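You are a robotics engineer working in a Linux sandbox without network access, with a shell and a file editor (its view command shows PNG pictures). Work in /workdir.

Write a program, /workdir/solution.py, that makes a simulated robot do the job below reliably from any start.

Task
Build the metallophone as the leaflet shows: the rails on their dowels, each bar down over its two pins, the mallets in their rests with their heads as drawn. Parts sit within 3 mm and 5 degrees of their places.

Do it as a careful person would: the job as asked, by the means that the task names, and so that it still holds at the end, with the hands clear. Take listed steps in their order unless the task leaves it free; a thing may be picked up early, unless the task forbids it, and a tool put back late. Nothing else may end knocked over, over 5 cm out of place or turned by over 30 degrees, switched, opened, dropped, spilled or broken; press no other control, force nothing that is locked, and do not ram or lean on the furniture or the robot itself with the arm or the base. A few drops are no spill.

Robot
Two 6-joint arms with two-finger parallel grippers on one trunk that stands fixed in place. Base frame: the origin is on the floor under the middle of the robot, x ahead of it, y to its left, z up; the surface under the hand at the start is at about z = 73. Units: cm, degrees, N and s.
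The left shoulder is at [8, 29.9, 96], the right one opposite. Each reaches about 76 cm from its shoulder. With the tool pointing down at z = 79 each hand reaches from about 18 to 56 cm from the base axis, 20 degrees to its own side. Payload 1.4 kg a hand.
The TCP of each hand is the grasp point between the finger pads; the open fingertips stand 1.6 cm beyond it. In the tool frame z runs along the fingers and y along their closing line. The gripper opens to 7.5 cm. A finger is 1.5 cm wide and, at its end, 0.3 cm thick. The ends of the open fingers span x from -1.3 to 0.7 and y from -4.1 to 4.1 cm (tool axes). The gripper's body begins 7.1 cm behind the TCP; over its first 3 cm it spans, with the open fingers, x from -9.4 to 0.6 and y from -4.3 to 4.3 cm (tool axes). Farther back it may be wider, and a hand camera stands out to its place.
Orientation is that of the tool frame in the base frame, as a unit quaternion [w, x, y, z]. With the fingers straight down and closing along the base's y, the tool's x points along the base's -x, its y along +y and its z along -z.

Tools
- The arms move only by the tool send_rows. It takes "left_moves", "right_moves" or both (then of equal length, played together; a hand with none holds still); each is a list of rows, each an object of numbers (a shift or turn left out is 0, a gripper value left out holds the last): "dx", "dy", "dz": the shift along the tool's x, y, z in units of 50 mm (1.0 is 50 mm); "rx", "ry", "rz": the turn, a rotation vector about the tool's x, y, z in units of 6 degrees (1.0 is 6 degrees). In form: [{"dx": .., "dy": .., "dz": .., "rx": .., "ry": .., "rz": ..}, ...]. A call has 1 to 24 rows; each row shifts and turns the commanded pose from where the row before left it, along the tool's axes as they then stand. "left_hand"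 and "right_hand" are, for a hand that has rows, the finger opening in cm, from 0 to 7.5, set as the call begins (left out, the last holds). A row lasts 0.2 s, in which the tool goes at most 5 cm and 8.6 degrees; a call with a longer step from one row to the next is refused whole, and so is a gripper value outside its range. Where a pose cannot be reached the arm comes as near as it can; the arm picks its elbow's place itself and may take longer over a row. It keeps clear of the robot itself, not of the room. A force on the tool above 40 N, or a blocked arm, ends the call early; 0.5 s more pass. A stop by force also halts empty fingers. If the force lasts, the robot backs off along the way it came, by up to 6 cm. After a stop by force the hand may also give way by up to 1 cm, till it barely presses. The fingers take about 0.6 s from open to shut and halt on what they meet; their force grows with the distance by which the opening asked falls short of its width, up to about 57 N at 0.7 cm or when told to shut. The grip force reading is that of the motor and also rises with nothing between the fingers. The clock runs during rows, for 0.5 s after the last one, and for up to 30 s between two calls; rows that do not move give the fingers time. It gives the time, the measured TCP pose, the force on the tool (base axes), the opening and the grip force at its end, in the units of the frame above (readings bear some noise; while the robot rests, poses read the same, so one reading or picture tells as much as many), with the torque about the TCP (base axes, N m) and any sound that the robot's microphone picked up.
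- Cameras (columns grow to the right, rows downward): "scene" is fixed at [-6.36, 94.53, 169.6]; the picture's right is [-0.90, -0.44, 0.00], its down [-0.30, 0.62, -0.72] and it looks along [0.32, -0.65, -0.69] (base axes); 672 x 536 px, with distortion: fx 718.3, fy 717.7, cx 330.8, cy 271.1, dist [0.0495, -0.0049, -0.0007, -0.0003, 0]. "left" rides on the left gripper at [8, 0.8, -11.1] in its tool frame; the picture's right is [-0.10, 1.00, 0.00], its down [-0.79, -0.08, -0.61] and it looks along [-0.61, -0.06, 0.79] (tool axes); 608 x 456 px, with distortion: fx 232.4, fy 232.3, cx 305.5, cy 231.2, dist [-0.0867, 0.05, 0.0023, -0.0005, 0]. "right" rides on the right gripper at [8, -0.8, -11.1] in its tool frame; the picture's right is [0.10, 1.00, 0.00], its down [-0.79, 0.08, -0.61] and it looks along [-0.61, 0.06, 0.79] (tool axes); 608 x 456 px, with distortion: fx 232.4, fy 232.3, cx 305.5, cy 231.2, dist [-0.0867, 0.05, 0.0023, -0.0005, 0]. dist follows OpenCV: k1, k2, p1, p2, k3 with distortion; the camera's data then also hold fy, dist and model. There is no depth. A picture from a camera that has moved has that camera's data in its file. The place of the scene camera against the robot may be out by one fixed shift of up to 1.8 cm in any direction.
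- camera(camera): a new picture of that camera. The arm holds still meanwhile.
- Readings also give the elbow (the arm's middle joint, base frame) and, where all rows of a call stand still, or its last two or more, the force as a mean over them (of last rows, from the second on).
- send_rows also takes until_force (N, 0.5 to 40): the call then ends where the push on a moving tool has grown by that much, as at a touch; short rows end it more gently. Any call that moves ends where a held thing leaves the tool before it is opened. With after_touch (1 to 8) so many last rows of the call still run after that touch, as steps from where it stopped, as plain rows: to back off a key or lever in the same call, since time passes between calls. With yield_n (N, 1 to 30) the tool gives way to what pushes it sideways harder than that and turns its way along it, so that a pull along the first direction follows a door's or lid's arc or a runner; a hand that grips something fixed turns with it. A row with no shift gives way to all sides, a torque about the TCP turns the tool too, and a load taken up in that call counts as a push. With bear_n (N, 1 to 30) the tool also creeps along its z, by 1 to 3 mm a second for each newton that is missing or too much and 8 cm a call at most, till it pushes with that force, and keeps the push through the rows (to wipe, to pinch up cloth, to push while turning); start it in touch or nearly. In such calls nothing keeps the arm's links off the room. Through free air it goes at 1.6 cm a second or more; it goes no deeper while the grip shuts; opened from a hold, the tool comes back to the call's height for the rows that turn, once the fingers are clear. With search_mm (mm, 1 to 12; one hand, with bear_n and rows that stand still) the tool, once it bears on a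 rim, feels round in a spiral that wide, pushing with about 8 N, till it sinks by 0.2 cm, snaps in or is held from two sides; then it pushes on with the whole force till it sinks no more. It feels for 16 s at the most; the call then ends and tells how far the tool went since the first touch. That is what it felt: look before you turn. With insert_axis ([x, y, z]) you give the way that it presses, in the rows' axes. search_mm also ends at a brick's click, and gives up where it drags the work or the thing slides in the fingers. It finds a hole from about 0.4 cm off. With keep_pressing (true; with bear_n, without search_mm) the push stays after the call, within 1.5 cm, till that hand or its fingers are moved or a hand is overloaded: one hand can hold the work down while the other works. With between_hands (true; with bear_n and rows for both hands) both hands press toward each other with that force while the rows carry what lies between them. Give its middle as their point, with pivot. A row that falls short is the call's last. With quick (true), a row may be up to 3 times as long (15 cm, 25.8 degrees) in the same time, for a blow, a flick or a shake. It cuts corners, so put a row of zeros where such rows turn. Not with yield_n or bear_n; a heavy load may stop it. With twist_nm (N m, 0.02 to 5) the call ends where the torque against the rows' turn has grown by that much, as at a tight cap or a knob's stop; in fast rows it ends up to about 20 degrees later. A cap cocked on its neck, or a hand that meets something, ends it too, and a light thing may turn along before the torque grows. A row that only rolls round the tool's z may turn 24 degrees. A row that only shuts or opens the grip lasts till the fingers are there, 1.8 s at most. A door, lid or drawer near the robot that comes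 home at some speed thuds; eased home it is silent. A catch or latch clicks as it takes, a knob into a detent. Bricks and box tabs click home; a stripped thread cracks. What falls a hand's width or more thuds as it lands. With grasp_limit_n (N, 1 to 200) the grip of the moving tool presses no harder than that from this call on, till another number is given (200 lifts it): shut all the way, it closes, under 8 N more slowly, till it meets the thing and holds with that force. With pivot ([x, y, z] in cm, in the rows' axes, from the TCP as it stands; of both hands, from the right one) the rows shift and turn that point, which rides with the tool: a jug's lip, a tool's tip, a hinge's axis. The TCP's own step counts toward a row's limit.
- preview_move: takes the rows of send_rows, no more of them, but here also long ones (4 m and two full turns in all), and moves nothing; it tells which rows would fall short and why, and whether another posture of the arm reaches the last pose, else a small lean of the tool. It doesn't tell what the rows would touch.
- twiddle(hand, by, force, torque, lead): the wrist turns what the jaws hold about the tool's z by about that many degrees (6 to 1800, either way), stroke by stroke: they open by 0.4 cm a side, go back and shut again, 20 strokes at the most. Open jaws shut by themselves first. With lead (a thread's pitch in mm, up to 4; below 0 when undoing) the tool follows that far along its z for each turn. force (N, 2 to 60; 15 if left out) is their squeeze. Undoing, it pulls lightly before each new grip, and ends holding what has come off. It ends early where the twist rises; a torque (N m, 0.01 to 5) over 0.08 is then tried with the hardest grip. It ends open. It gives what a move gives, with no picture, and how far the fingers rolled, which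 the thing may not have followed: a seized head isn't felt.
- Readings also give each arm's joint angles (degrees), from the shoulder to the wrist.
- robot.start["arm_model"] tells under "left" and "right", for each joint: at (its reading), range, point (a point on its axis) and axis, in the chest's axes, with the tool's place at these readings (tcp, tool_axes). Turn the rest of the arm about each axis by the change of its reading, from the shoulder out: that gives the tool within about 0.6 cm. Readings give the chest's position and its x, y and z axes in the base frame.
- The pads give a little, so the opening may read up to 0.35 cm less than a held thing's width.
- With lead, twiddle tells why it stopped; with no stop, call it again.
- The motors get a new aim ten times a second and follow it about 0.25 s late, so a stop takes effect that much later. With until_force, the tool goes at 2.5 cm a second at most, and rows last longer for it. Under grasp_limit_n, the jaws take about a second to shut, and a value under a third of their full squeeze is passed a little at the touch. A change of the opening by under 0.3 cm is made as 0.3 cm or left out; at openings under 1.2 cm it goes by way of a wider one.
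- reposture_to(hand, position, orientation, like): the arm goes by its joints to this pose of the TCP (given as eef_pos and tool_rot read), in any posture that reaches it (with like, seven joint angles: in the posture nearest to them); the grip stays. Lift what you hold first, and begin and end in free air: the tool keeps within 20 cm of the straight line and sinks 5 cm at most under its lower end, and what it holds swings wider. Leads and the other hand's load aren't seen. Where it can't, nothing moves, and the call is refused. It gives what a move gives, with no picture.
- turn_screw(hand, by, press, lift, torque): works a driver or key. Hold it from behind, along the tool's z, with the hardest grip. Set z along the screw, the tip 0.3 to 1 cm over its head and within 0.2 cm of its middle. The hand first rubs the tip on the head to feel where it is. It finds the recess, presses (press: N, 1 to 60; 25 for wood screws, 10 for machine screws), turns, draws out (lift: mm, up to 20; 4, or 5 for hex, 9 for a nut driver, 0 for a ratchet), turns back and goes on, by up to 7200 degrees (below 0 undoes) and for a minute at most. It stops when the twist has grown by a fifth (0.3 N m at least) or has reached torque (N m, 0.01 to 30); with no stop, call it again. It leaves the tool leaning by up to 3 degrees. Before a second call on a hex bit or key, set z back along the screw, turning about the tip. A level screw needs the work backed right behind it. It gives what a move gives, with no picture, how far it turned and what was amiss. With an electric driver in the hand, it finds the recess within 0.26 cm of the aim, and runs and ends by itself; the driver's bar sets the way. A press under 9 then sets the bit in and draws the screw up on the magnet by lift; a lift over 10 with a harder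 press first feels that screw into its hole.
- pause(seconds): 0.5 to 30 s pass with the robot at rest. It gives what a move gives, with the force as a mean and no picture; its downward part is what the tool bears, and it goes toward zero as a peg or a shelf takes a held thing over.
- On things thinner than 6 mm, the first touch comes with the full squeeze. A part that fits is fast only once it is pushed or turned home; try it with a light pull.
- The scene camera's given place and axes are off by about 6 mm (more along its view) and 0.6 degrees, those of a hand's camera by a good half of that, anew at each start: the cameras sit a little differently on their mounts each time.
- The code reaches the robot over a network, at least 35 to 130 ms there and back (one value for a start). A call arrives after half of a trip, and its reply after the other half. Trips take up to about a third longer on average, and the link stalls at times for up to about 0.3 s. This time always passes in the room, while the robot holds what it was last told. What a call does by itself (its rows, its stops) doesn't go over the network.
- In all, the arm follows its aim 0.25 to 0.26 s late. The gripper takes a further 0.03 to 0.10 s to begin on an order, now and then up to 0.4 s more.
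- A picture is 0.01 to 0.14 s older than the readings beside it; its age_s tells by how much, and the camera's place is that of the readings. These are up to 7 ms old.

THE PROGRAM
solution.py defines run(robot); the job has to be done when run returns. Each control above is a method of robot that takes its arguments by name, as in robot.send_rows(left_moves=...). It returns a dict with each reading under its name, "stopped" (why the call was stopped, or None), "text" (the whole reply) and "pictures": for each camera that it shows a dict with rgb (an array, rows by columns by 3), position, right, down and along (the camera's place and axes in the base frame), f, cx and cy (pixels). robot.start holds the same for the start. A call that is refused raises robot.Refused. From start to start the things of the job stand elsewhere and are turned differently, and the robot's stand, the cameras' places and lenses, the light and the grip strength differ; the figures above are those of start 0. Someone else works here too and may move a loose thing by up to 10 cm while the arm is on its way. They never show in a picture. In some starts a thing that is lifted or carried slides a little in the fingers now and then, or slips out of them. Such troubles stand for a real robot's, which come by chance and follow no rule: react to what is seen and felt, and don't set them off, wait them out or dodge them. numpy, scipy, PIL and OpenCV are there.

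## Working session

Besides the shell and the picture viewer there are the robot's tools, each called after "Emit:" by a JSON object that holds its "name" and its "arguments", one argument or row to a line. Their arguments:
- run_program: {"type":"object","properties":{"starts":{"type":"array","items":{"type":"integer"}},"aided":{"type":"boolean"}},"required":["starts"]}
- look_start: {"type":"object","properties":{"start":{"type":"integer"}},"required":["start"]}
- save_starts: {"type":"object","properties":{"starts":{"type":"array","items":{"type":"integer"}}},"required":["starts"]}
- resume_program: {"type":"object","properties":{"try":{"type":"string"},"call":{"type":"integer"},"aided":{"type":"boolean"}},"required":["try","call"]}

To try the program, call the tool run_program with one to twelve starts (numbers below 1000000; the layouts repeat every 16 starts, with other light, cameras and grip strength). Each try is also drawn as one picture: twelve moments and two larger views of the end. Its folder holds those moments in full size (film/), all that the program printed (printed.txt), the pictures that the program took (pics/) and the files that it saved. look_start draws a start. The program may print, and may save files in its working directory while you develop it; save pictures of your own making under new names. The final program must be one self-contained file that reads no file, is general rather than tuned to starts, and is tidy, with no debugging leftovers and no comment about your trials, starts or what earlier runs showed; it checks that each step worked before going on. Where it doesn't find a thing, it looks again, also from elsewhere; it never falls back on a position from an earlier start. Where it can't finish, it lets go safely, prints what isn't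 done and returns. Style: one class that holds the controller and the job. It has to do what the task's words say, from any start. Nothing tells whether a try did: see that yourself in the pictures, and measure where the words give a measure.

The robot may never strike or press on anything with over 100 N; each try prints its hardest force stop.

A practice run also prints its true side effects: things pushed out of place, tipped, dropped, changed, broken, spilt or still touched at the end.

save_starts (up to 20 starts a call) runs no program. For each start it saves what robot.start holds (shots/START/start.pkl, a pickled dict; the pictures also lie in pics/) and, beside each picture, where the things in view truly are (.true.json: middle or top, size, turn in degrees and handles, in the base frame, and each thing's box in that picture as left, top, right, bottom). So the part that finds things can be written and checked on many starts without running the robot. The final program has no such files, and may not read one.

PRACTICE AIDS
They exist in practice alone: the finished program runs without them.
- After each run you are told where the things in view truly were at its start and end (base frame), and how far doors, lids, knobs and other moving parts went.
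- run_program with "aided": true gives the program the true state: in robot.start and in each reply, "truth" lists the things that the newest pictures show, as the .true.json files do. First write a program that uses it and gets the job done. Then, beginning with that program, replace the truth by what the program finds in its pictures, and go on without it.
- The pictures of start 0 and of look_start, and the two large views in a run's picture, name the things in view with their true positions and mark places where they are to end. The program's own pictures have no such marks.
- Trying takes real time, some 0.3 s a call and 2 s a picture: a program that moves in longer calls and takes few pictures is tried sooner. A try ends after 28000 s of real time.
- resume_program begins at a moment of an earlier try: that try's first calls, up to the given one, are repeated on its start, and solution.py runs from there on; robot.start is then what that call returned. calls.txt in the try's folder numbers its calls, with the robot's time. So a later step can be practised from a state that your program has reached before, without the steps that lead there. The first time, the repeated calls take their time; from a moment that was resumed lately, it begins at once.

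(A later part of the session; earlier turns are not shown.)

```bash
cd /workdir && cat src/c_pictures.py src/d_arms.py
```

```text
# ---------------------------------------------------------------- pictures

def make_view(picture, pose):
    """A picture, ready to be matched, whose camera is taken to be at this pose."""
    rgb = np.asarray(picture['rgb'], np.float32)
    soft = cv2.GaussianBlur(np.log(rgb + 15), (0, 0), 1.8)
    return SimpleNamespace(rgb=rgb, pose=pose, hidden=np.zeros(rgb.shape[:2], bool), dist=picture['dist'],
                           focal=np.array([picture['f'], picture['fy']]),
                           middle=np.array([picture['cx'], picture['cy']]),
                           slopes=np.stack(np.gradient(soft, axis=(1, 0)), axis=2))


def project(view, points):
    """The pixels of these points; far outside the picture for those behind the camera."""
    local = apply(inv(view.pose), points)
    x, y = np.moveaxis(np.clip(local[..., :2] / np.maximum(local[..., 2:], 1e-3), -3, 3), -1, 0)
    k1, k2, p1, p2, k3 = view.dist
    r = x * x + y * y
    gain = 1 + r * (k1 + r * (k2 + r * k3))
    bent = np.stack([x * gain + 2 * p1 * x * y + p2 * (r + 2 * x * x),
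                     y * gain + 2 * p2 * x * y + p1 * (r + 2 * y * y)], -1)
    return np.where(local[..., 2:] > 1, view.middle + view.focal * bent, -1e3)


def in_sight(view, pixels, border=4):
    size = np.array(view.hidden.shape[::-1])
    inside = ((pixels > border) & (pixels < size - 1 - border)).all(-1)
    column, row = np.moveaxis(np.clip(pixels + 0.5, 0, size - 1).astype(int), -1, 0)
    return inside & ~view.hidden[row, column]


def read(image, pixels, mode=cv2.INTER_LINEAR):
    return cv2.remap(image, pixels.astype(np.float32), None, mode, borderMode=cv2.BORDER_REPLICATE)


def cast(scene, eye, rays):
    """What the rays meet first: its distance, the plane of its face, its colour and whose it is."""
    depth = (-0.9 - eye[2]) / np.minimum(rays[:, 2], -1e-6)
    plane = np.tile([0, 0, 1, -0.9], (len(rays), 1))
    colour = np.tile(np.array(TABLE, float), (len(rays), 1))
    owner = np.full(len(rays), -1)
    for number, thing in enumerate(scene):
        if not len(thing.bounds):
            continue
        bounds = thing.bounds - apply(inv(thing.pose), eye)[:, None]
        local = rays @ thing.pose[:3, :3] + 1e-12
        hull = np.c_[bounds[..., 0].min(0), bounds[..., 1].max(0)] / local[:, :, None]
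        near = np.flatnonzero(hull.min(2).max(1) < hull.max(2).min(1))
        a, b = (bounds[None, :, :, i] / local[near, None] for i in (0, 1))
        entry, leave = np.minimum(a, b), np.maximum(a, b).min(2)
        reach = entry.max(2)
        reach[(reach > leave) | (reach < 0)] = np.inf
        block = reach.argmin(1)
        first = np.flatnonzero(reach.min(1) < depth[near])
        hit, block = near[first], block[first]
        depth[hit] = reach[first, block]
        normal = thing.pose[:3, :3].T[entry[first, block].argmax(1)]
        plane[hit] = np.c_[normal, (normal * (eye + rays[hit] * depth[hit, None])).sum(1)]
        colour[hit] = thing.colours[block] * (0.5 + 0.5 * np.abs(normal[:, 2:]))
        owner[hit] = number
    return depth, plane, colour, owner


def round_edges(thing, eye):
    """Points on the rims of a thing's discs and on the outlines of its rods and balls, seen from
    the eye; with each its direction, and the colour to the left of that direction if known."""
    angle = np.arange(16)[:, None] * np.pi / 8
    rings = [(c, r, np.eye(3)[0], np.eye(3)[1], (np.nan,) * 3) for c, r in thing.discs]
    for middle, radius, colour in thing.balls:
        sight = unit(middle - eye)
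        first = unit(np.cross(sight, (0.6, 0.8, 0)))
        rings.append((middle, radius, np.cross(sight, first), first, colour))
    found = [np.zeros((0, 9))]
    for middle, radius, u, v, colour in rings:
        found.append(np.c_[middle + radius * (np.cos(angle) * u + np.sin(angle) * v),
                           np.cos(angle) * v - np.sin(angle) * u, np.tile(colour, (16, 1))])
    for a, b, radius in thing.rods:
        count = int(norm(np.subtract(b, a)) / 0.4)
        axis = np.linspace(a, b, count + 2)[1:-1]
        direction = unit(np.subtract(b, a))
        for side in (1, -1):
            found.append(np.c_[axis + side * radius * unit(np.cross(direction, axis - eye)),
                               np.tile(direction, (count, 1)), np.full((count, 3), np.nan)])
        if thing.balls:     # the free end of a mallet's shaft
            across = unit(np.cross(direction, a - eye))
            rim = a + radius * np.cross(direction, across) * np.sign(direction @ (eye - a))
            found.append(np.c_[rim + np.outer(np.linspace(-0.1, 0.1, 5), across), np.tile(across, (5, 1)),
                               np.full((5, 3), np.nan)])
    return np.split(np.vstack(found), 3, axis=1)


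def outline(view, things, scene):
    """The edges of these things that the picture ought to show: points, their directions, the
    change of colour across them (zero where it can't be foretold) and whose they are."""
    eye, rows = view.pose[:3, 3], []
    for number, thing in enumerate(things):
        points, along, colour = round_edges(thing, apply(inv(thing.pose), eye))
        straight = np.arange(len(thing.points) + len(points)) < len(thing.points)
        rows.append(np.c_[apply(thing.pose, np.vstack([thing.points, points])),
                          np.vstack([thing.along, along]) @ thing.pose[:3, :3].T,
                          np.vstack([np.full_like(thing.points, np.nan), colour]),
                          straight, np.full(len(straight), number)])
    rows = np.vstack(rows)
    rows = rows[in_sight(view, project(view, rows[:, :3]))]
    rays = rows[:, :3] - eye
    rows = rows[(cast(scene, eye, unit(rays))[0] > norm(rays, axis=1) - 0.05)
                & (norm(np.cross(unit(rays), rows[:, 3:6]), axis=1) > 0.2)]
    rays = unit(rows[:, :3] - eye)
    across = unit(np.cross(rays, rows[:, 3:6])) / view.focal[0]
    sides = [cast(scene, eye, rays + step * across) for step in (-2.2, -0.3, 0.3, 2.2)]
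    before, here, after = ((np.abs(a[1] - b[1]).max(1) > 0.04) | (np.abs(a[2] - b[2]).max(1) > 1)
                           for a, b in zip(sides, sides[1:]))
    straight = rows[:, 9] > 0
    left = np.where(straight[:, None], sides[1][2], rows[:, 6:9])
    change = np.nan_to_num(np.log(sides[2][2] + 15) - np.log(left + 15))
    change -= np.clip(change.mean(1, keepdims=True), -0.4, 0.4)
    change = unit(change) * (norm(change, axis=1, keepdims=True) > 0.22)
    keep = ~straight | (here & ~before & ~after)
    return SimpleNamespace(points=rows[keep, :3], along=rows[keep, 3:6], change=change[keep],
                           owner=rows[keep, 10].astype(int))


def edge_pixels(view, edges, pivot):
    """Where the edges show, their normals there, and how they move with a twist about the pivot."""
    pixels = project(view, edges.points)
    tangent = unit(project(view, edges.points + 0.01 * edges.along) - pixels)
    flow = [project(view, apply(pivot @ motion(1e-4 * step) @ inv(pivot), edges.points)) - pixels
            for step in np.eye(6)]
    return pixels, np.c_[-tangent[:, 1], tangent[:, 0]], np.stack(flow, -1) / 1e-4


def hunt(view, edges, pivot, doubt):
    """The twist about the pivot that best lays the edges on the picture's, by a wide search."""
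    rng = np.random.default_rng(0)
    some = rng.permutation(len(edges.points))[:260]
    pixels, normals, flow = (a[some] for a in edge_pixels(view, edges, pivot))
    change = edges.change[some]
    reach = np.sqrt(np.einsum('nai,ij,naj->na', flow, doubt, flow))
    cells = int(np.clip(1.4 * np.percentile(reach, 85), 4, 30))
    steps = 2.0 * np.arange(-cells, cells + 1)
    window = pixels[:, None] + grid(steps, steps)
    slope = sum(read(view.slopes[:, :, i].copy(), window) * normals[:, i, None, None] for i in (0, 1))
    merit = np.where(change.any(1)[:, None], np.tanh(np.einsum('nwc,nc->nw', slope, change) / 0.06),
                     0.5 * np.tanh(norm(slope, axis=2) / 0.08))
    merit = np.where(in_sight(view, window, 1), np.maximum(merit, -0.2), 0.2)
    root = np.linalg.cholesky(doubt)
    tries = np.vstack([np.zeros(6), 1.3 * rng.normal(size=(4000, 6))])
    for stride in (0.6, 0.4, 0.25, 0.15, 0.08, 0.04):
        cell = np.clip(np.rint(flow @ root @ tries.T / 2).astype(int) + cells, 0, 2 * cells)
        score = np.take_along_axis(merit, cell[:, 0] * len(steps) + cell[:, 1], 1).mean(0)
        best = tries[np.argsort(0.003 * (tries ** 2).sum(1) - score)[:25]]
        tries = np.vstack([best, np.repeat(best, 40, 0) + stride * rng.normal(size=(1000, 6))])
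    return root @ best[0]


def refine(view, edges, pivot, doubt, start, widths):
    """Settles edges, drawn as moved by the twist start, on the picture's nearest ones.
    Gives the whole twist, its covariance, and how well each edge was met (0 to 1)."""
    pixels, normals, flow = edge_pixels(view, edges, pivot @ motion(start))
    flow = np.einsum('na,nai->ni', normals, flow)
    offsets = np.arange(-2.5 * widths[0] - 2, 2.5 * widths[0] + 2.1, 0.5)
    line = pixels[:, None] + offsets[:, None] * normals[:, None]
    strip = sum(read(view.rgb, line + aside * normals[:, None, ::-1] * (1, -1), cv2.INTER_CUBIC)
                for aside in (-1, 0, 1)).clip(0) / 3
    steep = norm(strip[:, 3:] - strip[:, :-3], axis=2) / 1.5
    change = np.log(strip[:, 4:-1] + 15) - np.log(strip[:, 1:-4] + 15)
    agrees = (np.einsum('nwc,nc->nw', unit(change), edges.change) > 0.05) | ~edges.change.any(1)[:, None]
    a, b, c = steep[:, :-2], steep[:, 1:-1], steep[:, 2:]
    peaks = offsets[1:-4] + 0.75 + 0.25 * (a - c) / np.minimum(a - 2 * b + c, -1e-6)
    weight = ((b > a) & (b >= c) & (b > 4) & agrees) * b * b / (b * b + 100)
    step = np.zeros(6)
    for width in np.repeat(widths, 3):
        pull = weight * np.exp(-0.5 * ((peaks - (flow @ step)[:, None]) / width) ** 2)
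        total = pull.sum(1)
        met = total / (total + 0.15)
        trust = met / (1 + width ** 2) * min(1, 80 / len(met))      # neighbouring points err alike
        cover = inv(flow.T @ (flow * trust[:, None]) + inv(doubt))
        step = cover @ (flow.T @ (trust * (pull * peaks).sum(1) / (total + 1e-9)) - inv(doubt) @ start)
    return twist(motion(start) @ motion(step)), cover, met


def match(view, draw, pivot, doubt):
    """Fits the edges that draw(move) gives to the picture, from where they are and from where a wide
    search puts them. Gives the better fit (its move, the covariance of its twist about the pivot,
    the edges and how well each was met), or None."""
    first, fits = draw(np.eye(4)), []
    for wide in (False, True) if len(first.points) > 12 else ():
        found = hunt(view, first, pivot, doubt) if wide else np.zeros(6)
        for widths in ((2.5, 1.8, 1.3), (1.3, 1.0, 0.8, 0.8)):
            edges = draw(pivot @ motion(found) @ inv(pivot)) if found.any() else first
            if len(edges.points) <= 12:
                break
            found, cover, met = refine(view, edges, pivot, doubt, found, widths)
        else:
            fits.append(SimpleNamespace(move=pivot @ motion(found) @ inv(pivot), twist=found, cover=cover,
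                                        edges=edges, met=met, score=met.mean()))
            if met.mean() > 0.8:
                break
    return max(fits, key=lambda fit: fit.score - 0.003 * fit.twist @ inv(doubt) @ fit.twist, default=None)


def posed(thing, pose):
    """A copy of a thing or a view at another pose."""
    return SimpleNamespace(**{**vars(thing), 'pose': pose})


def match_things(view, things, others, pivot, doubt):
    """Fits these things as one body; the others stand where they are and may hide them."""
    def draw(move):
        group = [posed(thing, move @ thing.pose) for thing in things]
        return outline(view, group, group + others)
    return match(view, draw, pivot, doubt)


def likeness(rgb, colour, rivals):
    """How much more each pixel looks like this colour than like the rival ones (0 to 1)."""
    def features(values):
        logs = np.log(np.asarray(values, np.float32) + 15)
        return logs - 0.7 * logs.mean(-1, keepdims=True)
    seen = features(rgb)
    distances = [((seen - features(c)) ** 2).sum(-1) for c in [colour] + [c for c in rivals if c != colour]]
    return 1 / (1 + np.exp(np.clip((distances[0] - np.min(distances[1:], axis=0)) / 0.015, -30, 30)))


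def plan_view(view, corner, size, height, step):
    """The picture laid out on the level plane at this height, and which of its cells are seen."""
    x, y = np.meshgrid(*(corner[i] + step * np.arange(int(size[i] / step)) for i in (0, 1)))
    pixels = project(view, np.dstack([x, y, np.full_like(x, height)]))
    return read(view.rgb, pixels), in_sight(view, pixels)


def best_fits(evidence, corner, step, template, reach, yaws, count):
    """The places (x, y, yaw) at which template(x, y) best agrees with the evidence of a plan view."""
    x, y = np.meshgrid(*[step * np.arange(-int(reach / step), int(reach / step) + 1)] * 2)
    scores = np.array([cv2.filter2D(evidence.astype(np.float32), -1,
                                    template(x * cos + y * sin, y * cos - x * sin).astype(np.float32),
                                    borderType=cv2.BORDER_CONSTANT)
                       for cos, sin in zip(np.cos(np.radians(yaws)), np.sin(np.radians(yaws)))])
    best, found = scores.max(0), []
    for _ in range(count):
        row, column = np.unravel_index(best.argmax(), best.shape)
        yaw = yaws[scores[:, row, column].argmax()]
        found.append((best[row, column], corner[0] + step * column, corner[1] + step * row, yaw))
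        along = unit(np.array([np.cos(np.radians(yaw)), np.sin(np.radians(yaw))])) * reach / step / 2
        ends = [tuple(int(v) for v in (column, row) + side * along) for side in (1, -1)]
        cv2.line(best, *ends, -1e9, int(max(3 / step, 6)))
    return found


def oblong(half_length, half_width, border):
    """A template for an oblong patch that ends where it should."""
    def template(x, y):
        inside = (np.abs(x) < half_length) & (np.abs(y) < half_width)
        around = (np.abs(x) < half_length + 2 * border) & (np.abs(y) < half_width + border) & ~inside
        return (inside - 0.7 * around) / inside.sum()
    return template


def shaft_directions(view, head):
    """The likeliest headings of a mallet whose head is at this point, going by a thin bright line behind it."""
    yaws = np.arange(360)
    strip = grid(np.arange(-18.5, -1.5, 0.5), np.arange(-1.2, 1.21, 0.15), [0])
    pixels = project(view, np.array([apply(level(*head, yaw), strip) for yaw in yaws]))
    grey = read(np.log(view.rgb.sum(2) + 30), pixels).reshape(len(yaws), -1, 17)
    lines = [grey[..., i] - np.maximum(grey[..., i - 5:i].min(2), grey[..., i + 1:i + 6].min(2)) for i in range(5, 12)]
    score = np.clip(lines, -0.05, 0.15).mean(2).max(0)
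    first = score.argmax()
    return first, np.where(np.abs((yaws - first + 180) % 360 - 180) > 10, score, -1).argmax()


def uprightness(view, bar, pose):
    """How much more the letter on a bar looks upright, with its top toward the bar's x, than upside down."""
    cells = grid(np.linspace(0.95, -0.95, 39), np.linspace(0.85, -0.85, 35), [BAR_TOP]).reshape(39, 35, 3)
    pixels = project(view, apply(pose, cells))
    seen = -np.log(read(view.rgb, pixels, cv2.INTER_CUBIC).sum(2).clip(0) + 30)
    seen -= cv2.GaussianBlur(seen, (0, 0), 6)
    ink = cv2.putText(np.zeros((60, 60), np.uint8), bar.letter, (8, 50), cv2.FONT_HERSHEY_SIMPLEX, 1.6, 255, 5)
    x, y, width, height = cv2.boundingRect(ink)
    ink = cv2.GaussianBlur(np.pad(cv2.resize(ink[y:y + height, x:x + width], (23, 27)), 3).astype(np.float32), (0, 0), 1.8)
    up, down = (cv2.matchTemplate(seen, cv2.rotate(ink, cv2.ROTATE_180) if flip else ink, cv2.TM_CCOEFF_NORMED).max()
                for flip in (False, True))
    return (up - down) * (in_sight(view, pixels).mean() > 0.8)


# ---------------------------------------------------------------- hands and arms

SIDES = dict(left=1, right=-1)
DOWN = turn(y=180)
FINGER_FRONT, FINGER_END, WIDEST = 0.66, 1.6, 7.5
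# Along a finger: z, the x of its back edge, and its thickness (tool axes).
FINGER = np.array([(1.6, -0.3, 0.24), (0, -1.73, 0.53), (-1.2, -2.48, 0.73), (-3, -3.58, 1.46),
                   (-4.8, -8.0, 2.2), (-6.3, -9.0, 2.7)])
JOINT_LIMITS = np.array([(-100, -80, 20, -87, -80, -117), (100, 110, 170, 87, 80, 117)])
PLATFORM = posed(make_thing('platform', 'robot', [(-7, 17, -43, 43, 78.5, 86, HEAD)]), np.eye(4))


def camera_mount(hand):
    side = SIDES[hand]
    along = unit(np.array([-0.609, -0.0596 * side, 0.791]))
    down = unit(np.cross(along, (-0.0974 * side, 0.9953, 0)))
    return frame(np.c_[np.cross(down, along), down, along], (8, 0.8 * side, -11.1))


def finger_sections(heights):
    return [np.interp(-heights, -FINGER[:, 0], FINGER[:, i]) for i in (1, 2)]


def finger_edges(tool, opening):
    """The outlines of both fingers as their own camera sees them, dark against what is behind."""
    rows = []
    for side in (1, -1):
        z = np.linspace(1.3, -4.5, 36)
        outer = np.c_[np.full_like(z, FINGER_FRONT), side * (opening / 2 + finger_sections(z)[1]), z]
        z = np.linspace(-2.8, 1.2, 30)
        inner = np.c_[finger_sections(z)[0], np.full_like(z, side * opening / 2), z]
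        rows += [np.c_[line, side * unit(np.gradient(line, axis=0))] for line in (outer, inner)]
    rows = np.vstack(rows)
    return SimpleNamespace(points=apply(tool, rows[:, :3]), along=rows[:, 3:] @ tool[:3, :3].T,
                           change=np.tile(unit(-np.ones(3)), (len(rows), 1)))


def hand_shadow(view, tool, opening):
    """The pixels that the hand itself covers."""
    mask = np.zeros(view.hidden.shape, np.uint8)
    pieces = [[(x, side * (opening / 2 + y), z) for z, back, thick in pair
               for x in (back, FINGER_FRONT) for y in (0, thick)]
              for side in (1, -1) for pair in zip(FINGER, FINGER[1:])]
    for piece in pieces + [grid((-9.4, 0.8), (-6.3, 6.3), (-5.4, -12.5))]:
        cv2.fillConvexPoly(mask, cv2.convexHull(project(view, apply(tool, piece)).astype(np.int32)), 1)
    return cv2.dilate(mask, np.ones((7, 7))) > 0


def platform_shadow(view, camera):
    """The pixels that the platform under the arms covers, for a camera at this pose in the base frame."""
    height, width = view.hidden.shape
    pixels = (grid(range(2, height, 4), range(2, width, 4))[:, ::-1] - view.middle) / view.focal
    rays = cv2.undistortPoints(pixels[:, None], np.eye(3), np.array(view.dist))[:, 0]
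    owner = cast([PLATFORM], camera[:3, 3], np.c_[rays, np.ones(len(rays))] @ camera[:3, :3].T)[3]
    return cv2.resize(np.uint8(owner == 0).reshape(len(range(2, height, 4)), -1), (width, height)) > 0


def hand_points(opening):
    """Points on the fingers, the gripper's body, the camera and the wrist, each with the room it needs."""
    rows = []
    heights = np.array([1.6, 1.2, 0.7, 0.2, -0.5, -1.2, -2, -3, -4, -4.8, -6])
    for z, back, thick in zip(heights, *finger_sections(heights)):
        across = np.linspace(back, FINGER_FRONT, int((FINGER_FRONT - back) / (0.4 if z > -1 else 0.8)) + 2)
        for side in (1, -1):
            rows.append(grid(across, side * (opening / 2 + np.array([0, thick])), [z], [0.06 * (1.6 - z)]))
    rows.append(grid(np.linspace(-9.4, 0.7, 7), np.linspace(-6.2, 6.2, 9), (-7, -10), [0.9]))
    rows.append(grid((-7.5, -4.4, -1.3), (-3, 0, 3), (-13, -17, -21), [1.5]))
    rows.append(grid((7, 8.7, 10.4), (-2.4, -0.8, 0.8, 2.4), (-10.4, -12, -14), [0.9]))
    return np.vstack(rows)


def room(points, things):
    """The least distance of these points (x, y, z, room needed) from the things, less their room."""
    least = (points[:, 2] + 0.9 - points[:, 3]).min()
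    for thing in things:
        local = apply(inv(thing.pose), points[:, :3])
        near = ((local > thing.solids[..., 0].min(0) - 3) & (local < thing.solids[..., 1].max(0) + 3)).all(1)
        if near.any():
            out = np.abs(local[near, None] - thing.solids.mean(2)) - np.ptp(thing.solids, axis=2) / 2
            distance = norm(np.maximum(out, 0), axis=2) + np.minimum(out.max(2), 0)
            least = min(least, (distance.min(1) - points[near, 3]).min())
    return least


def beyond_board(points):
    """How far these points dip into the space around the board where other things may stand."""
    x, y, z = points[:, :3].T
    return max(0, (np.minimum(2 * (x - 18), 27) - z).max(), (np.minimum(2 * (np.abs(y) - 41), 7) - z).max())


def load_points(part):
    """Points all over a part, in its own frame, each with the room it needs."""
    return np.vstack([grid(*[np.linspace(a, b, int((b - a) / 0.9) + 2) for a, b in solid], [0])
                      for solid in part.solids])


def placed(pose, points):
    return np.c_[apply(pose, points[:, :3]), points[:, 3]]


def fingertips_down(pitch):
    """The tool with the lowest corner of its fingertips at the origin, leaning about its closing line."""
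    return shift(z=0.48 * np.sin(np.radians(abs(pitch)))) @ turn(y=-pitch) @ DOWN @ shift(-0.18, 0, -FINGER_END)


def ways_to_grasp(part):
    """Each way has the tool's pose in the part's frame, a cost, and whether the tips feel for the ground."""
    ways = []

    def add(tool, cost, flush=False):
        ways.append(SimpleNamespace(tool=tool, flush=flush, cost=cost + lean))

    for pitch, flip in itertools.product(range(-40, 55, 5), (0, 180)):
        tips = fingertips_down(pitch)
        lean = 0.03 * abs(pitch - 10) + 1.5 * (pitch < 0) + 0.025 * max(0, pitch - 25) ** 2
        if part.kind == 'rail':
            for pins in range(-2, 3):
                add(level(pins * PIN_PITCH, 0, FELT_TOP + 0.15, flip + 90) @ tips, 0.6 * pins ** 2)
        elif part.kind == 'mallet':
            for along, roll, depth in itertools.product((2, 0, 4, -2), range(-40, 41, 10), (0.6, 0.3)):
                add(level(along, 0, 0, flip) @ turn(x=roll) @ shift(z=-depth) @ tips,
                    0.3 * abs(along - 2) + 1.5 * (depth < 0.5) + 2 * (flip == 0))
        else:
            for along in (0, -1, 1, -2.2, 2.2, -3.5, 3.5):
                add(level(along, 0, 0, flip) @ tips, 0.8 * abs(along) + 1, flush=True)
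                for roll in range(-24, 25, 3) if along == 0 else (-12, 0, 12):
                    depth = 0.5 + 0.011 * max(0, abs(roll) - 10)
                    add(level(along, 0, BAR_TOP / 2, flip) @ turn(x=roll) @ shift(z=-depth) @ tips,
                        0.8 * abs(along) + 0.008 * roll ** 2 + 1.5 * max(0, abs(roll) - 15))
    return ways


def links(hand, joints):
    """The frames of the six joints, each with its axis, and the tool's pose in the base frame."""
    swing, shoulder, elbow, wrist, lean, roll = joints
    steps = [shift(6, 30 * SIDES[hand], 96) @ turn(z=swing), shift(2) @ turn(y=shoulder),
             shift(z=26.4) @ turn(y=elbow - 90), shift(24.5, 0, 6) @ turn(y=wrist - 90),
             shift(z=-7.41) @ turn(x=lean), DOWN @ turn(z=roll), shift(4.4, 0, 16.63)]
    *frames, tool = itertools.accumulate(steps, np.matmul)
    return list(zip(frames, (2, 1, 1, 1, 0, 2))), tool


def tool_at(hand, joints):
    return links(hand, joints)[1]


def joints_at(hand, tools):
    """The joint angles for one or many poses of the tool in the base frame; nan beyond reach."""
    axes = tools[..., :3, :3]
    wrist = tools[..., :3, 3] - axes @ (4.4, 0, 16.63) - (6, 30 * SIDES[hand], 96)
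    swing = np.arctan2(wrist[..., 1], wrist[..., 0])
    cos, sin = np.cos(swing)[..., None], np.sin(swing)[..., None]
    ahead, aside = cos * axes[..., 0, :] + sin * axes[..., 1, :], cos * axes[..., 1, :] - sin * axes[..., 0, :]
    slope = np.arctan2(-ahead[..., 2], -axes[..., 2, 2])
    out = np.hypot(wrist[..., 0], wrist[..., 1]) - 2 + 7.41 * np.sin(slope)
    up = wrist[..., 2] + 7.41 * np.cos(slope)
    forearm = np.hypot(24.5, 6)
    cosine = (out ** 2 + up ** 2 - 26.4 ** 2 - forearm ** 2) / (2 * 26.4 * forearm)
    bend = np.arccos(np.where(np.abs(cosine) <= 1, cosine, np.nan))
    shoulder = np.arctan2(out, up) - np.arctan2(forearm * np.sin(bend), 26.4 + forearm * np.cos(bend))
    elbow = bend + np.arctan2(6, 24.5)
    return np.degrees(np.stack([swing, shoulder, elbow, slope + np.pi - shoulder - elbow,
                                np.arcsin(np.clip(aside[..., 2], -1, 1)),
                                np.arctan2(aside[..., 0], aside[..., 1])], -1))


def leeway(joints):
    """By how many degrees the joints keep off their limits; far below zero beyond reach."""
    gaps = np.minimum(joints - JOINT_LIMITS[0], JOINT_LIMITS[1] - joints) / (1, 1, 2.5, 1, 1, 1)
    return np.nan_to_num(gaps, nan=-99).min(-1)


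def error_sources(hand, joints):
    """How the tool moves, in its own axes, with each joint and with a twist of the arm's base."""
    frames, tool = links(hand, joints)
    back = inv(tool)
    local = [(back @ pose, axis) for pose, axis in frames]
    by_joint = np.array([np.r_[np.cross(pose[:3, 3], pose[:3, axis]), pose[:3, axis]] for pose, axis in local]).T
    base = back @ shift(6, 30 * SIDES[hand], 96)
    axes = base[:3, :3]
    return by_joint, np.block([[axes, np.cross(base[:3, 3], axes.T).T], [np.zeros((3, 3)), axes]])


def error_kernel(some, others):
    """The covariance between the reading errors of an arm at two lists of moments."""
    def gather(moments):
        return (np.array([getattr(m, key) for m in moments]) for key in ('joints', 'way', 'by_joint', 'by_base'))
    (joints, way, by_joint, by_base), (joints2, way2, by_joint2, by_base2) = gather(some), gather(others)
    alike = np.exp(-0.5 * (((joints[:, None] - joints2) / (40, 35, 45, 45, 40, 70)) ** 2).sum(2))
    recent = np.exp(-np.abs(way[:, None] - way2) / 25)
    variance = np.radians(1) ** 2 * (np.array([0.8, 0.8, 0.8, 1.5, 1.5, 2]) ** 2
                                     + (0.35 ** 2 * alike + 0.15 ** 2 * recent)[..., None])
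    kernel = (np.einsum('iak,ijk,jbk->iajb', by_joint, variance, by_joint2)
              + np.einsum('iak,kl,jbl->iajb', by_base, spread(0.8, 0.8), by_base2, optimize=True)
              + spread(0.5, 2.2)[None, :, None] + np.einsum('ij,ab->iajb', alike, spread(0.08, 0.15)))
    return kernel.reshape(6 * len(some), -1)
```

```bash
cd /workdir && cat src/e_control.py
```

```text
# ---------------------------------------------------------------- the controller and the job

PALETTE = [TABLE, BOARD, WOOD, DARK, (98, 62, 25), (53, 33, 14), FELT, HEAD, (235, 228, 210),
           *BAR_COLOURS.values()]
STOPOVER_COST = 8
FRICTION = np.array([0.17, 0.45, 0.35, 0.4, 0.25, 0.25])     # degrees by which each joint trails its aim


class Metallophone:
    def __init__(self, robot):
        self.robot = robot
        self.arms = [SimpleNamespace(hand=hand, mount=camera_mount(hand), joints=None, way=0.0, moments=[],
                                     calibration=0, arrivals=0, parked=True, load=None, grip=None)
                     for hand in SIDES]
        self.take_in(robot.start)
        for arm in self.arms:
            arm.sent = arm.read
        self.board, self.box = make_board(), make_box()
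        self.board.pose = np.eye(4)
        self.rails = [make_rail('rail') for _ in range(2)]
        self.bars = [make_bar(index, name) for index, name in enumerate(BAR_COLOURS)]
        self.mallets = [make_mallet('mallet') for _ in range(2)]
        self.parts = self.rails + self.bars + self.mallets
        self.hindrances = {}
        self.anchor = np.eye(4)         # the board's frame in the base frame

    # ---- readings, and what they truly mean

    def take_in(self, reply):
        for arm in self.arms:
            w, *xyz = reply[arm.hand + '_tool_rot']
            arm.read = frame(Rotation.from_quat([*xyz, w]).as_matrix(), reply[arm.hand + '_eef_pos'])
            arm.opening = reply[arm.hand + '_width']
            angles, side = reply[arm.hand + '_joint angles'], SIDES[arm.hand]
            coarse = np.array([-side * angles[0], angles[1], angles[3], angles[4], side * (angles[5] - 90),
                               -side * angles[6]])
            fine = joints_at(arm.hand, arm.read)
            joints = fine if np.abs(fine - coarse).max() < 2 else coarse
            arm.way += 0 if arm.joints is None else np.abs(joints - arm.joints).sum()
            arm.joints = joints

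    def moment(self, arm, joints, **more):
        by_joint, by_base = error_sources(arm.hand, joints)
        return SimpleNamespace(joints=joints, way=arm.way, by_joint=by_joint, by_base=by_base, **more)

    def learn(self, arm, tool, cover):
        """Notes where a picture showed the tool to be, and fits the errors of the readings anew."""
        noise = cover + spread(0.01, 0.02)
        arm.moments = arm.moments[-80:] + [self.moment(arm, arm.joints, read=arm.read, tool=tool, noise=noise)]
        if sum(len(other.moments) for other in self.arms) <= 8:
            self.settle_anchor()
        for other in self.arms:
            if other.moments:
                kernel = error_kernel(other.moments, other.moments)
                for i, moment in enumerate(other.moments):
                    kernel[6 * i:6 * i + 6, 6 * i:6 * i + 6] += moment.noise
                other.precision = inv(kernel)
                other.weights = other.precision @ np.concatenate(
                    [twist(inv(m.read) @ self.anchor @ m.tool) for m in other.moments])

    def settle_anchor(self):
        """Puts the board, level, where the readings agree best with the pictures."""
        star = np.vstack([np.eye(3), -np.eye(3)]) * 8
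        moments = [moment for arm in self.arms for moment in arm.moments]
        seen, told = (np.vstack([apply(getattr(m, key), star) for m in moments]) for key in ('tool', 'read'))
        a, b = ((points - points.mean(0))[:, :2] @ (1, 1j) for points in (seen, told))
        self.anchor = shift(*told.mean(0)) @ turn(z=np.angle(np.vdot(a, b), deg=True)) @ shift(*-seen.mean(0))

    def reading_error(self, arm, joints):
        """The motion from the tool's pose as read to its true pose at these joints, and its covariance."""
        here = [self.moment(arm, joints)]
        if not arm.moments:
            return np.eye(4), error_kernel(here, here)
        link = error_kernel(here, arm.moments)
        return motion(link @ arm.weights), error_kernel(here, here) - link @ arm.precision @ link.T

    def tool(self, arm):
        return inv(self.anchor) @ arm.read @ self.reading_error(arm, arm.joints)[0]

    def aim(self, arm, tool):
        """The joints that truly bring the tool to this pose; nan beyond reach."""
        joints = arm.joints
        for _ in range(3):
            found = joints_at(arm.hand, self.anchor @ tool @ inv(self.reading_error(arm, joints)[0]))
            if np.isnan(found).any():
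                found[1:4] = (70, 25, 85)
                joints, found = found, np.full(6, np.nan)
            else:
                joints = found
        return found

    # ---- moving

    def play(self, arm, poses, opening=None, rest=0, **options):
        """Sends the tool through these poses (as read, one for each row). Tells whether it got there."""
        rows = []
        for pose in poses:
            whole = twist(inv(arm.sent) @ pose)
            count = int(max(norm(whole[:3]) / 4.8, norm(whole[3:]) / np.radians(8.3))) + 1
            marks = [motion(whole * i / count) for i in range(count + 1)]
            for a, b in zip(marks, marks[1:]):
                step = twist(inv(a) @ b) / np.repeat([5, np.radians(6)], 3)
                rows.append(dict(zip(('dx', 'dy', 'dz', 'rx', 'ry', 'rz'), step.tolist())))
            arm.sent = pose
        rows += [{}] * rest
        if opening is not None:
            options[arm.hand + '_hand'] = float(opening)
        for first in range(0, len(rows), 24):
            reply = self.robot.send_rows(**{arm.hand + '_moves': rows[first:first + 24]}, **options)
            self.take_in(reply)
            if reply['stopped'] or 'out of reach' in reply['text']:
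                arm.sent = arm.read
                return False
        return True

    def sweep(self, arm, start, end, pace):
        """Poses that lead from the joints start to the joints end, eased at both ends: the tool turns
        as the joints do, and goes straight as far as the arm's reach lets it."""
        a, b = tool_at(arm.hand, start), tool_at(arm.hand, end)
        count = int(1.5 * max(norm(b[:3, 3] - a[:3, 3]) / pace, np.abs(end - start).max() / 8)) + 1
        poses = []
        for share in 0.5 - 0.5 * np.cos(np.pi * np.arange(1, count + 1) / count):
            swung = tool_at(arm.hand, start + share * (end - start))
            straight = frame(swung[:3, :3], a[:3, 3] + share * (b[:3, 3] - a[:3, 3]))
            fits = leeway(joints_at(arm.hand, straight)) > min(1, leeway(start), leeway(end))
            poses.append(straight if fits else swung)
        return poses

    def asked(self, arm):
        """The joints that the arm was last told to take."""
        joints = joints_at(arm.hand, arm.sent)
        return arm.joints if np.isnan(joints).any() else joints

    def go(self, arm, tools, pace=3.5, **options):
        """Moves the tool through these true poses. Tells whether it got there."""
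        joints = [self.asked(arm)] + [self.aim(arm, tool) for tool in tools]
        if (leeway(np.array(joints[1:])) < -1).any():
            return False
        arm.arrivals = 0
        return self.play(arm, [pose for a, b in zip(joints, joints[1:]) for pose in self.sweep(arm, a, b, pace)],
                         **options)

    def come_down(self, arm, tool, **options):
        """Comes down to this true pose from above. Each joint arrives from a known side, so that its
        friction and play can be allowed for; what is still amiss is made up for the next time."""
        end = self.aim(arm, tool)
        travel = end - self.aim(arm, shift(z=1) @ tool)
        if np.isnan(travel).any() or leeway(end) < -1:
            return False
        if not arm.arrivals:
            arm.sides = np.where(travel > -0.03, 1, -1)
        lead = arm.sides * np.maximum(arm.sides * travel + FRICTION, 2 * FRICTION + 0.4)
        poses = [tool_at(arm.hand, end + arm.sides * FRICTION - share * lead) for share in (1, 1, 0.65, 0.3, 0.1, 0)]
        if not self.play(arm, poses, rest=1, **options):
            return False
        arm.arrivals += 1
        amiss = twist(inv(tool_at(arm.hand, end)) @ arm.read)
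        if norm(amiss[:3]) < 1.5:
            arm.sent = arm.sent @ motion(max(0.85 / arm.arrivals, 0.35) * amiss)
        return True

    def nudge(self, arm, move, pace=0.25, circling=0.0, **options):
        """Goes on by this small motion from where the tool stands, in small circles if asked."""
        tool, start = self.tool(arm), self.asked(arm)
        travel = self.aim(arm, move @ tool) - self.aim(arm, tool)
        if np.isnan(travel).any():
            return False
        count = 20 if circling else int(norm((move @ tool - tool)[:3, 3]) / pace) + 1
        poses = []
        for row in range(1, count + 1):
            radius = circling * min(1, row / 3, (count - row) / 5)
            poses.append(shift(radius * np.cos(row * np.pi / 4), radius * np.sin(row * np.pi / 4))
                         @ tool_at(arm.hand, start + travel * row / count))
        return self.play(arm, poses, rest=1, **options)

    def sink(self, arm, depth, **options):
        return self.nudge(arm, shift(z=-depth), **options)

    def within_reach(self, arm, tool):
        """This pose, leant about the TCP and drawn in as far as the arm needs to hold it with ease."""
        outward = unit(np.r_[(tool[:3, 3] - apply(inv(self.anchor), (6, 30 * SIDES[arm.hand], 96)))[:2], 0])
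        for step in range(16):
            lean = turn(*2 * step * np.cross(outward, (0, 0, 1)))
            eased = frame((lean @ tool)[:3, :3], tool[:3, 3] - 0.15 * step * outward)
            if leeway(self.aim(arm, eased)) > 2:
                return eased
        return tool

    def bulk(self, arm):
        """Points on the hand and on what it holds, in the tool's frame."""
        points = hand_points(arm.opening)
        return np.vstack([points, placed(arm.grip, load_points(arm.load))]) if arm.load else points

    def off_platform(self, tool, points):
        """The room between these points, which ride with the tool, and the platform under the arms."""
        return room(placed(self.anchor @ tool, points), [PLATFORM])

    def in_view(self, arm, tool, points):
        """Whether the hand's camera sees these points past the platform."""
        eye = (self.anchor @ tool @ arm.mount)[:3, 3]
        depth = cast([PLATFORM], eye, apply(self.anchor, points) - eye)[0]
        return (depth > 1).all()

    def transfer(self, arm, tool, opening=None):
        """Goes up, across and down to this pose, no higher than it takes to clear what is in the way."""
        start, bulk, things = self.tool(arm), self.bulk(arm), self.standing()
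        wanted = min(1.5, self.off_platform(start, bulk), self.off_platform(tool, bulk)) - 0.2
        for height in np.arange(3 if arm.load else 9, 18, 1.5):
            ends = [self.within_reach(arm, shift(z=max(0, height - placed(pose, bulk)[:, 2].min())) @ pose)
                    for pose in (start, tool)]
            joints = [self.aim(arm, pose) for pose in ends]
            if np.isnan(joints).any():
                return False
            error = self.reading_error(arm, np.mean(joints, axis=0))[0]
            path = [inv(self.anchor) @ pose @ error for pose in self.sweep(arm, *joints, 3)]
            if all(room(placed(pose, bulk), things) > 1 and self.off_platform(pose, bulk) > wanted for pose in path):
                break
        if opening is not None and start[2, 3] < ends[0][2, 3] - 1:
            if not self.go(arm, ends[:1]):
                return False
            ends = ends[1:]
        return self.go(arm, ends + [tool], pace=2.5 if arm.load else 4, opening=opening, rest=1)

    def travel(self, arm, tool, opening=None):
        """Gets the other hand out of the way, and takes this one to a pose."""
        for other in self.arms:
            if other is not arm:
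                self.park(other)
        arm.parked = False
        return self.transfer(arm, tool, opening)

    def park(self, arm):
        """Takes the hand up and aside."""
        if not arm.parked:
            away = inv(self.anchor) @ shift(26, 40 * SIDES[arm.hand], 98) @ turn(y=-10) @ DOWN
            arm.parked = self.transfer(arm, away)

    # ---- looking

    def standing(self, *but):
        """The things whose places are known, less these and what the hands hold."""
        but += tuple(arm.load for arm in self.arms)
        return [thing for thing in [self.board, self.box] + self.parts
                if thing.pose is not None and not any(thing is other for other in but)]

    def picture(self, arm):
        tool = self.tool(arm)
        view = make_view(self.robot.camera(camera=arm.hand)['pictures'][arm.hand], None)
        if arm.opening > WIDEST - 0.2 and arm.calibration < 0.85:
            self.calibrate(arm, view)
        view.pose = tool @ arm.mount
        view.carried = [posed(arm.load, tool @ arm.grip)] if arm.load else []
        view.hidden = hand_shadow(view, tool, arm.opening) | platform_shadow(view, self.anchor @ view.pose)
        return view

    def locate(self, arm, view, things, slack=0.0):
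        """Finds from these things where the camera truly stood. Tells whether that worked."""
        tool = view.pose @ inv(arm.mount)
        doubt = 1.5 * self.reading_error(arm, arm.joints)[1] + spread(0.1 + slack, 0.2 + slack)
        fit = view.fit = match_things(view, things, view.carried, tool, doubt)
        if not fit or fit.met.sum() < 80:
            return False
        fixed = fit.met[fit.edges.owner < 2]
        expected = norm(fit.twist[:3]) < 0.4 and norm(fit.twist[3:]) < np.radians(1)
        if fit.score < (0.5 if expected else 0.6) and (fixed.sum() < 80 or fixed.mean() < 0.58):
            return False
        view.pose = inv(fit.move) @ view.pose
        self.learn(arm, view.pose @ inv(arm.mount), fit.cover)
        return True

    def follow_box(self, view, things):
        """Notes where a picture shows the box, with what is seated on it: it may have been moved."""
        built = [thing for thing in things if thing is self.box or thing.seated]
        others = [thing for thing in things if thing is not self.box and not thing.seated] + view.carried
        best = None
        for cm, degrees in ((0.05, 0.15), (0.5, 1.5), (3, 5)):
            doubt = spread(np.array([cm, cm, 0.001]), np.array([0.001, 0.001, degrees]))
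            fit = match_things(view, built, others, self.box.pose, doubt)
            if not fit or len(fit.met) < 170:
                break
            if not best or fit.score > max(best.score + 0.1, 0.6):
                best = fit
            if best.score > 0.55:
                for thing in [self.box] + [part for part in self.parts if part.seated]:
                    thing.pose = best.move @ thing.pose
                return best

    def orient(self, arm, view, *but):
        """Finds where the camera and the box stood. Tells whether that worked."""
        things = self.standing(*but)
        located = self.locate(arm, view, things)
        self.follow_box(view, things)
        return located or any(self.locate(arm, view, things, slack) for slack in (0.2, 1))

    def look(self, arm, *but):
        """A picture whose camera's true place is known, or None."""
        view = self.picture(arm)
        return view if self.orient(arm, view, *but) else None

    def calibrate(self, arm, view):
        """Finds from the outlines of the open fingers how the camera sits on the hand."""
        own = SimpleNamespace(**{**vars(view), 'pose': camera_mount(arm.hand), 'hidden': view.hidden & False})
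        fit = match(own, lambda move: finger_edges(move, arm.opening), own.pose,
                    spread(np.array([0.25, 0.25, 0.45]), 0.2))
        if fit and fit.score > max(arm.calibration, 0.5):
            mount = inv(fit.move) @ own.pose
            for moment in arm.moments:
                moment.tool = moment.tool @ arm.mount @ inv(mount)
            arm.mount, arm.calibration = mount, fit.score

    def find_board(self, arm, view):
        """Searches a picture for the board, and sets the board's frame by it."""
        view.pose = arm.read @ arm.mount
        rgb, seen = plan_view(view, (0, -70), (90, 140), 73.9, 1.0)
        evidence = seen * (2 * likeness(rgb, BOARD, [TABLE, HEAD, (60, 40, 28)]) - 1)
        for _, x, y, yaw in best_fits(evidence, (0, -70), 1.0, oblong(17, 39, 3), 52, np.arange(-40, 41, 4), 3):
            self.anchor = level(x, y, 73.9, yaw)
            view.pose = self.tool(arm) @ arm.mount
            if self.locate(arm, view, [self.board, self.box], slack=1.0):
                return True
        return False

    def survey(self):
        """Finds the board, and on it as many of the parts as the first pictures show."""
        self.box.pose = shift(5.8)
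        for x, y, pitch in ((26, 18, 20), (30, 14, 5), (22, 30, 30), (34, 25, 25)):
            for arm in self.arms:
                joints = joints_at(arm.hand, shift(x, y * SIDES[arm.hand], 103) @ turn(y=-pitch) @ DOWN)
                self.play(arm, self.sweep(arm, self.asked(arm), joints, 4), opening=WIDEST, rest=1)
                arm.parked = False
            if any(self.find_board(arm, self.picture(arm)) for arm in self.arms):
                break
        else:
            return False
        for arm in self.arms:
            for x, y in ((-10, 15), (7, 25)):
                view = self.look_at(np.array([x, y * SIDES[arm.hand], 1]), arm, pitch=0)
                for part in self.parts if view else ():
                    if part.merit < 0.97:
                        self.spot(view, part, max(0.91, part.merit))
        return True

    def look_at(self, point, arm=None, pitch=10, yaw=0):
        """A picture of this point from above, by the arm that gets there most easily; or None."""
        choices, hand = [], hand_points(WIDEST)
        for arm, lean, swing in itertools.product([arm] if arm else self.arms, range(-30, 61, 10), range(-75, 76, 25)):
            tool = (shift(*point) @ turn(z=yaw + swing) @ turn(y=-lean) @ DOWN
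                    @ shift(*np.array([7.8, 0, -25.9]) - arm.mount[:3, 3]))
            joints = joints_at(arm.hand, self.anchor @ tool)
            if (leeway(joints) > 3 and tool[2, 3] > 9 and not beyond_board(placed(tool, hand))
                    and self.off_platform(tool, hand) > 1.5):
                hidden = sum(not self.in_view(arm, tool, [point - (nearer, 0, 0)]) for nearer in (0, 3, 6))
                choices.append((abs(lean - pitch) + 0.6 * abs(swing) + 0.2 * abs(joints[0]) + 25 * hidden, arm, tool))
        for _, arm, tool in sorted(choices, key=lambda choice: choice[0])[:2]:
            if self.travel(arm, self.within_reach(arm, tool), WIDEST):
                return self.look(arm)

    # ---- finding the parts

    def balanced(self, view):
        """The picture in the colours that the kit has in white light, going by the bare wood."""
        if not hasattr(view, 'gain'):
            points = grid(np.arange(-16, 17, 1.0), np.arange(-38, 39, 1.0), [0])
            points = points[in_sight(view, project(view, points))]
            colours = cast(self.standing(), view.pose[:3, 3], unit(points - view.pose[:3, 3]))[2]
            bare = (colours == BOARD).all(1) | (colours == WOOD).all(1)
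            view.gain = 1 if bare.sum() < 20 else np.median(
                colours[bare] / (read(view.rgb, project(view, points[bare])[None])[0] + 1), axis=0)
        return SimpleNamespace(**{**vars(view), 'rgb': view.rgb * np.float32(view.gain)})

    def inspect(self, view, part, pose, doubt, pivot=None):
        """Fits a part to a picture near this pose, within the doubt about its own axes or the pivot's.
        Gives the fit, with the pose found, or None."""
        fit = match_things(view, [posed(part, pose)], self.standing(part), pose if pivot is None else pivot, doubt)
        if fit:
            fit.pose = fit.move @ pose
            view.checks = getattr(view, 'checks', []) + [(part, fit)]
        return fit

    def colouring(self, view, part, pose):
        """How well a picture shows the part's colour at this pose (0 to 1); 0 if much of it is hidden."""
        if part.kind == 'mallet':
            points, colour = grid(np.linspace(8.7, 9.4, 4), np.linspace(-0.35, 0.35, 4), [0]), HEAD
        else:
            length, width, height, colour = part.patch
            points = grid(np.linspace(0.4 - length, length - 0.4, 30), (-0.6 * width, 0.6 * width), [height])
        points, eye = apply(pose, points), view.pose[:3, 3]
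        pixels = project(view, points)
        shown = in_sight(view, pixels) & (cast(self.standing(part), eye, points - eye)[0] > 0.98)
        if shown.mean() < 0.7:
            return 0
        return likeness(read(self.balanced(view).rgb, pixels[None]), colour, PALETTE)[0, shown].mean()

    def candidates(self, view, part, height):
        """Places (x, y, yaw) in the plane at this height where a picture may show the part."""
        corner, step = (-32, -54), 0.3
        rgb, seen = plan_view(self.balanced(view), corner, (62, 108), height, step)
        if part.kind == 'mallet':
            heads = best_fits(seen * likeness(rgb, HEAD, PALETTE), corner, step, oblong(0.8, 0.8, 0.8), 3, [0], 4)
            return [(*apply(level(x, y, 0, yaw), (-9.05, 0, 0))[:2], yaw) for score, x, y, _ in heads if score > 0.2
                    for yaw in shaft_directions(view, (x, y, height))]
        length, width, _, colour = part.patch
        found = best_fits(seen * likeness(rgb, colour, PALETTE), corner, step, oblong(length, width, 0.8), length + 2,
                          np.arange(0, 180, 3), 3)
        return [place for score, *place in found if score > 0.3]

    def spot(self, view, part, demand=0.91):
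        """Searches a picture for a part, and notes its pose. Tells whether it is there."""
        eye, others = view.pose[:3, 3], self.standing(part)
        top = 0 if part.kind == 'mallet' else part.patch[2]
        twins = [other for other in others if other.name == part.name]
        for height in (1.4, 5):
            fits = []
            for x, y, yaw in self.candidates(view, part, height):
                ray = np.array([x, y, height]) - eye
                for _ in range(3):
                    pose = lying(part, x, y, yaw, others)
                    x, y, _ = eye + ray * (pose[2, 3] + top - eye[2]) / ray[2]
                sight = np.r_[unit(ray) @ pose[:3, :3], 0, 0, 0]
                doubt = spread(np.array([0.6, 0.3, 0.1]), np.array([3, 3, 2.5])) + 0.5 * np.outer(sight, sight)
                fit = self.inspect(view, part, pose, doubt)
                if fit and not any(norm(fit.pose[:2, 3] - twin.pose[:2, 3]) < 1.5 for twin in twins):
                    fit.colour = self.colouring(view, part, fit.pose)
                    fit.merit = (fit.score + 0.2 * fit.colour) * (fit.colour > 0.3)
                    fits.append(fit)
            best = max(fits, key=lambda fit: fit.merit, default=None)
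            if best and best.merit > demand:
                part.pose, part.merit = self.settled(view, part, best), best.merit
                return True
        return False

    def settled(self, view, part, fit):
        """The pose of a fit, set down on what is under it unless the picture speaks against that."""
        rest = lying(part, *fit.pose[:2, 3], heading(fit.pose), self.standing(part))
        resting = self.inspect(view, part, rest, spread(np.array([0.4, 0.4, 0.01]), np.array([0.05, 0.05, 1.5])))
        pose = resting.pose if resting and resting.score > fit.score - 0.04 else fit.pose
        return pose @ turn(z=180 * (part.kind == 'bar' and uprightness(view, part, pose) < -0.08))

    def find(self, part, near):
        """Looks for a part, first around this point, then all over the board and beside it."""
        part.pose = None
        spots = grid((-10, 7), (-30, -10, 10, 30), [1])
        spots = list(spots[np.argsort(norm(spots[:, :2] - near[:2], axis=1))])
        looks = [(near, 10, 0), (near, 25, 40), (near, 25, -40)] + [(spot, 10, 0) for spot in spots]
        looks += [(spot * (2, 1.4, 1), 20, 0) for spot in spots]
        views = []
        for point, pitch, yaw in looks:
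            views += filter(None, [self.look_at(np.r_[point[:2], 1], pitch=pitch, yaw=yaw)])
            if views and self.spot(views[-1], part):
                return True
        return any(self.spot(view, part, demand) for demand in (0.84, 0.76) for view in views)
```

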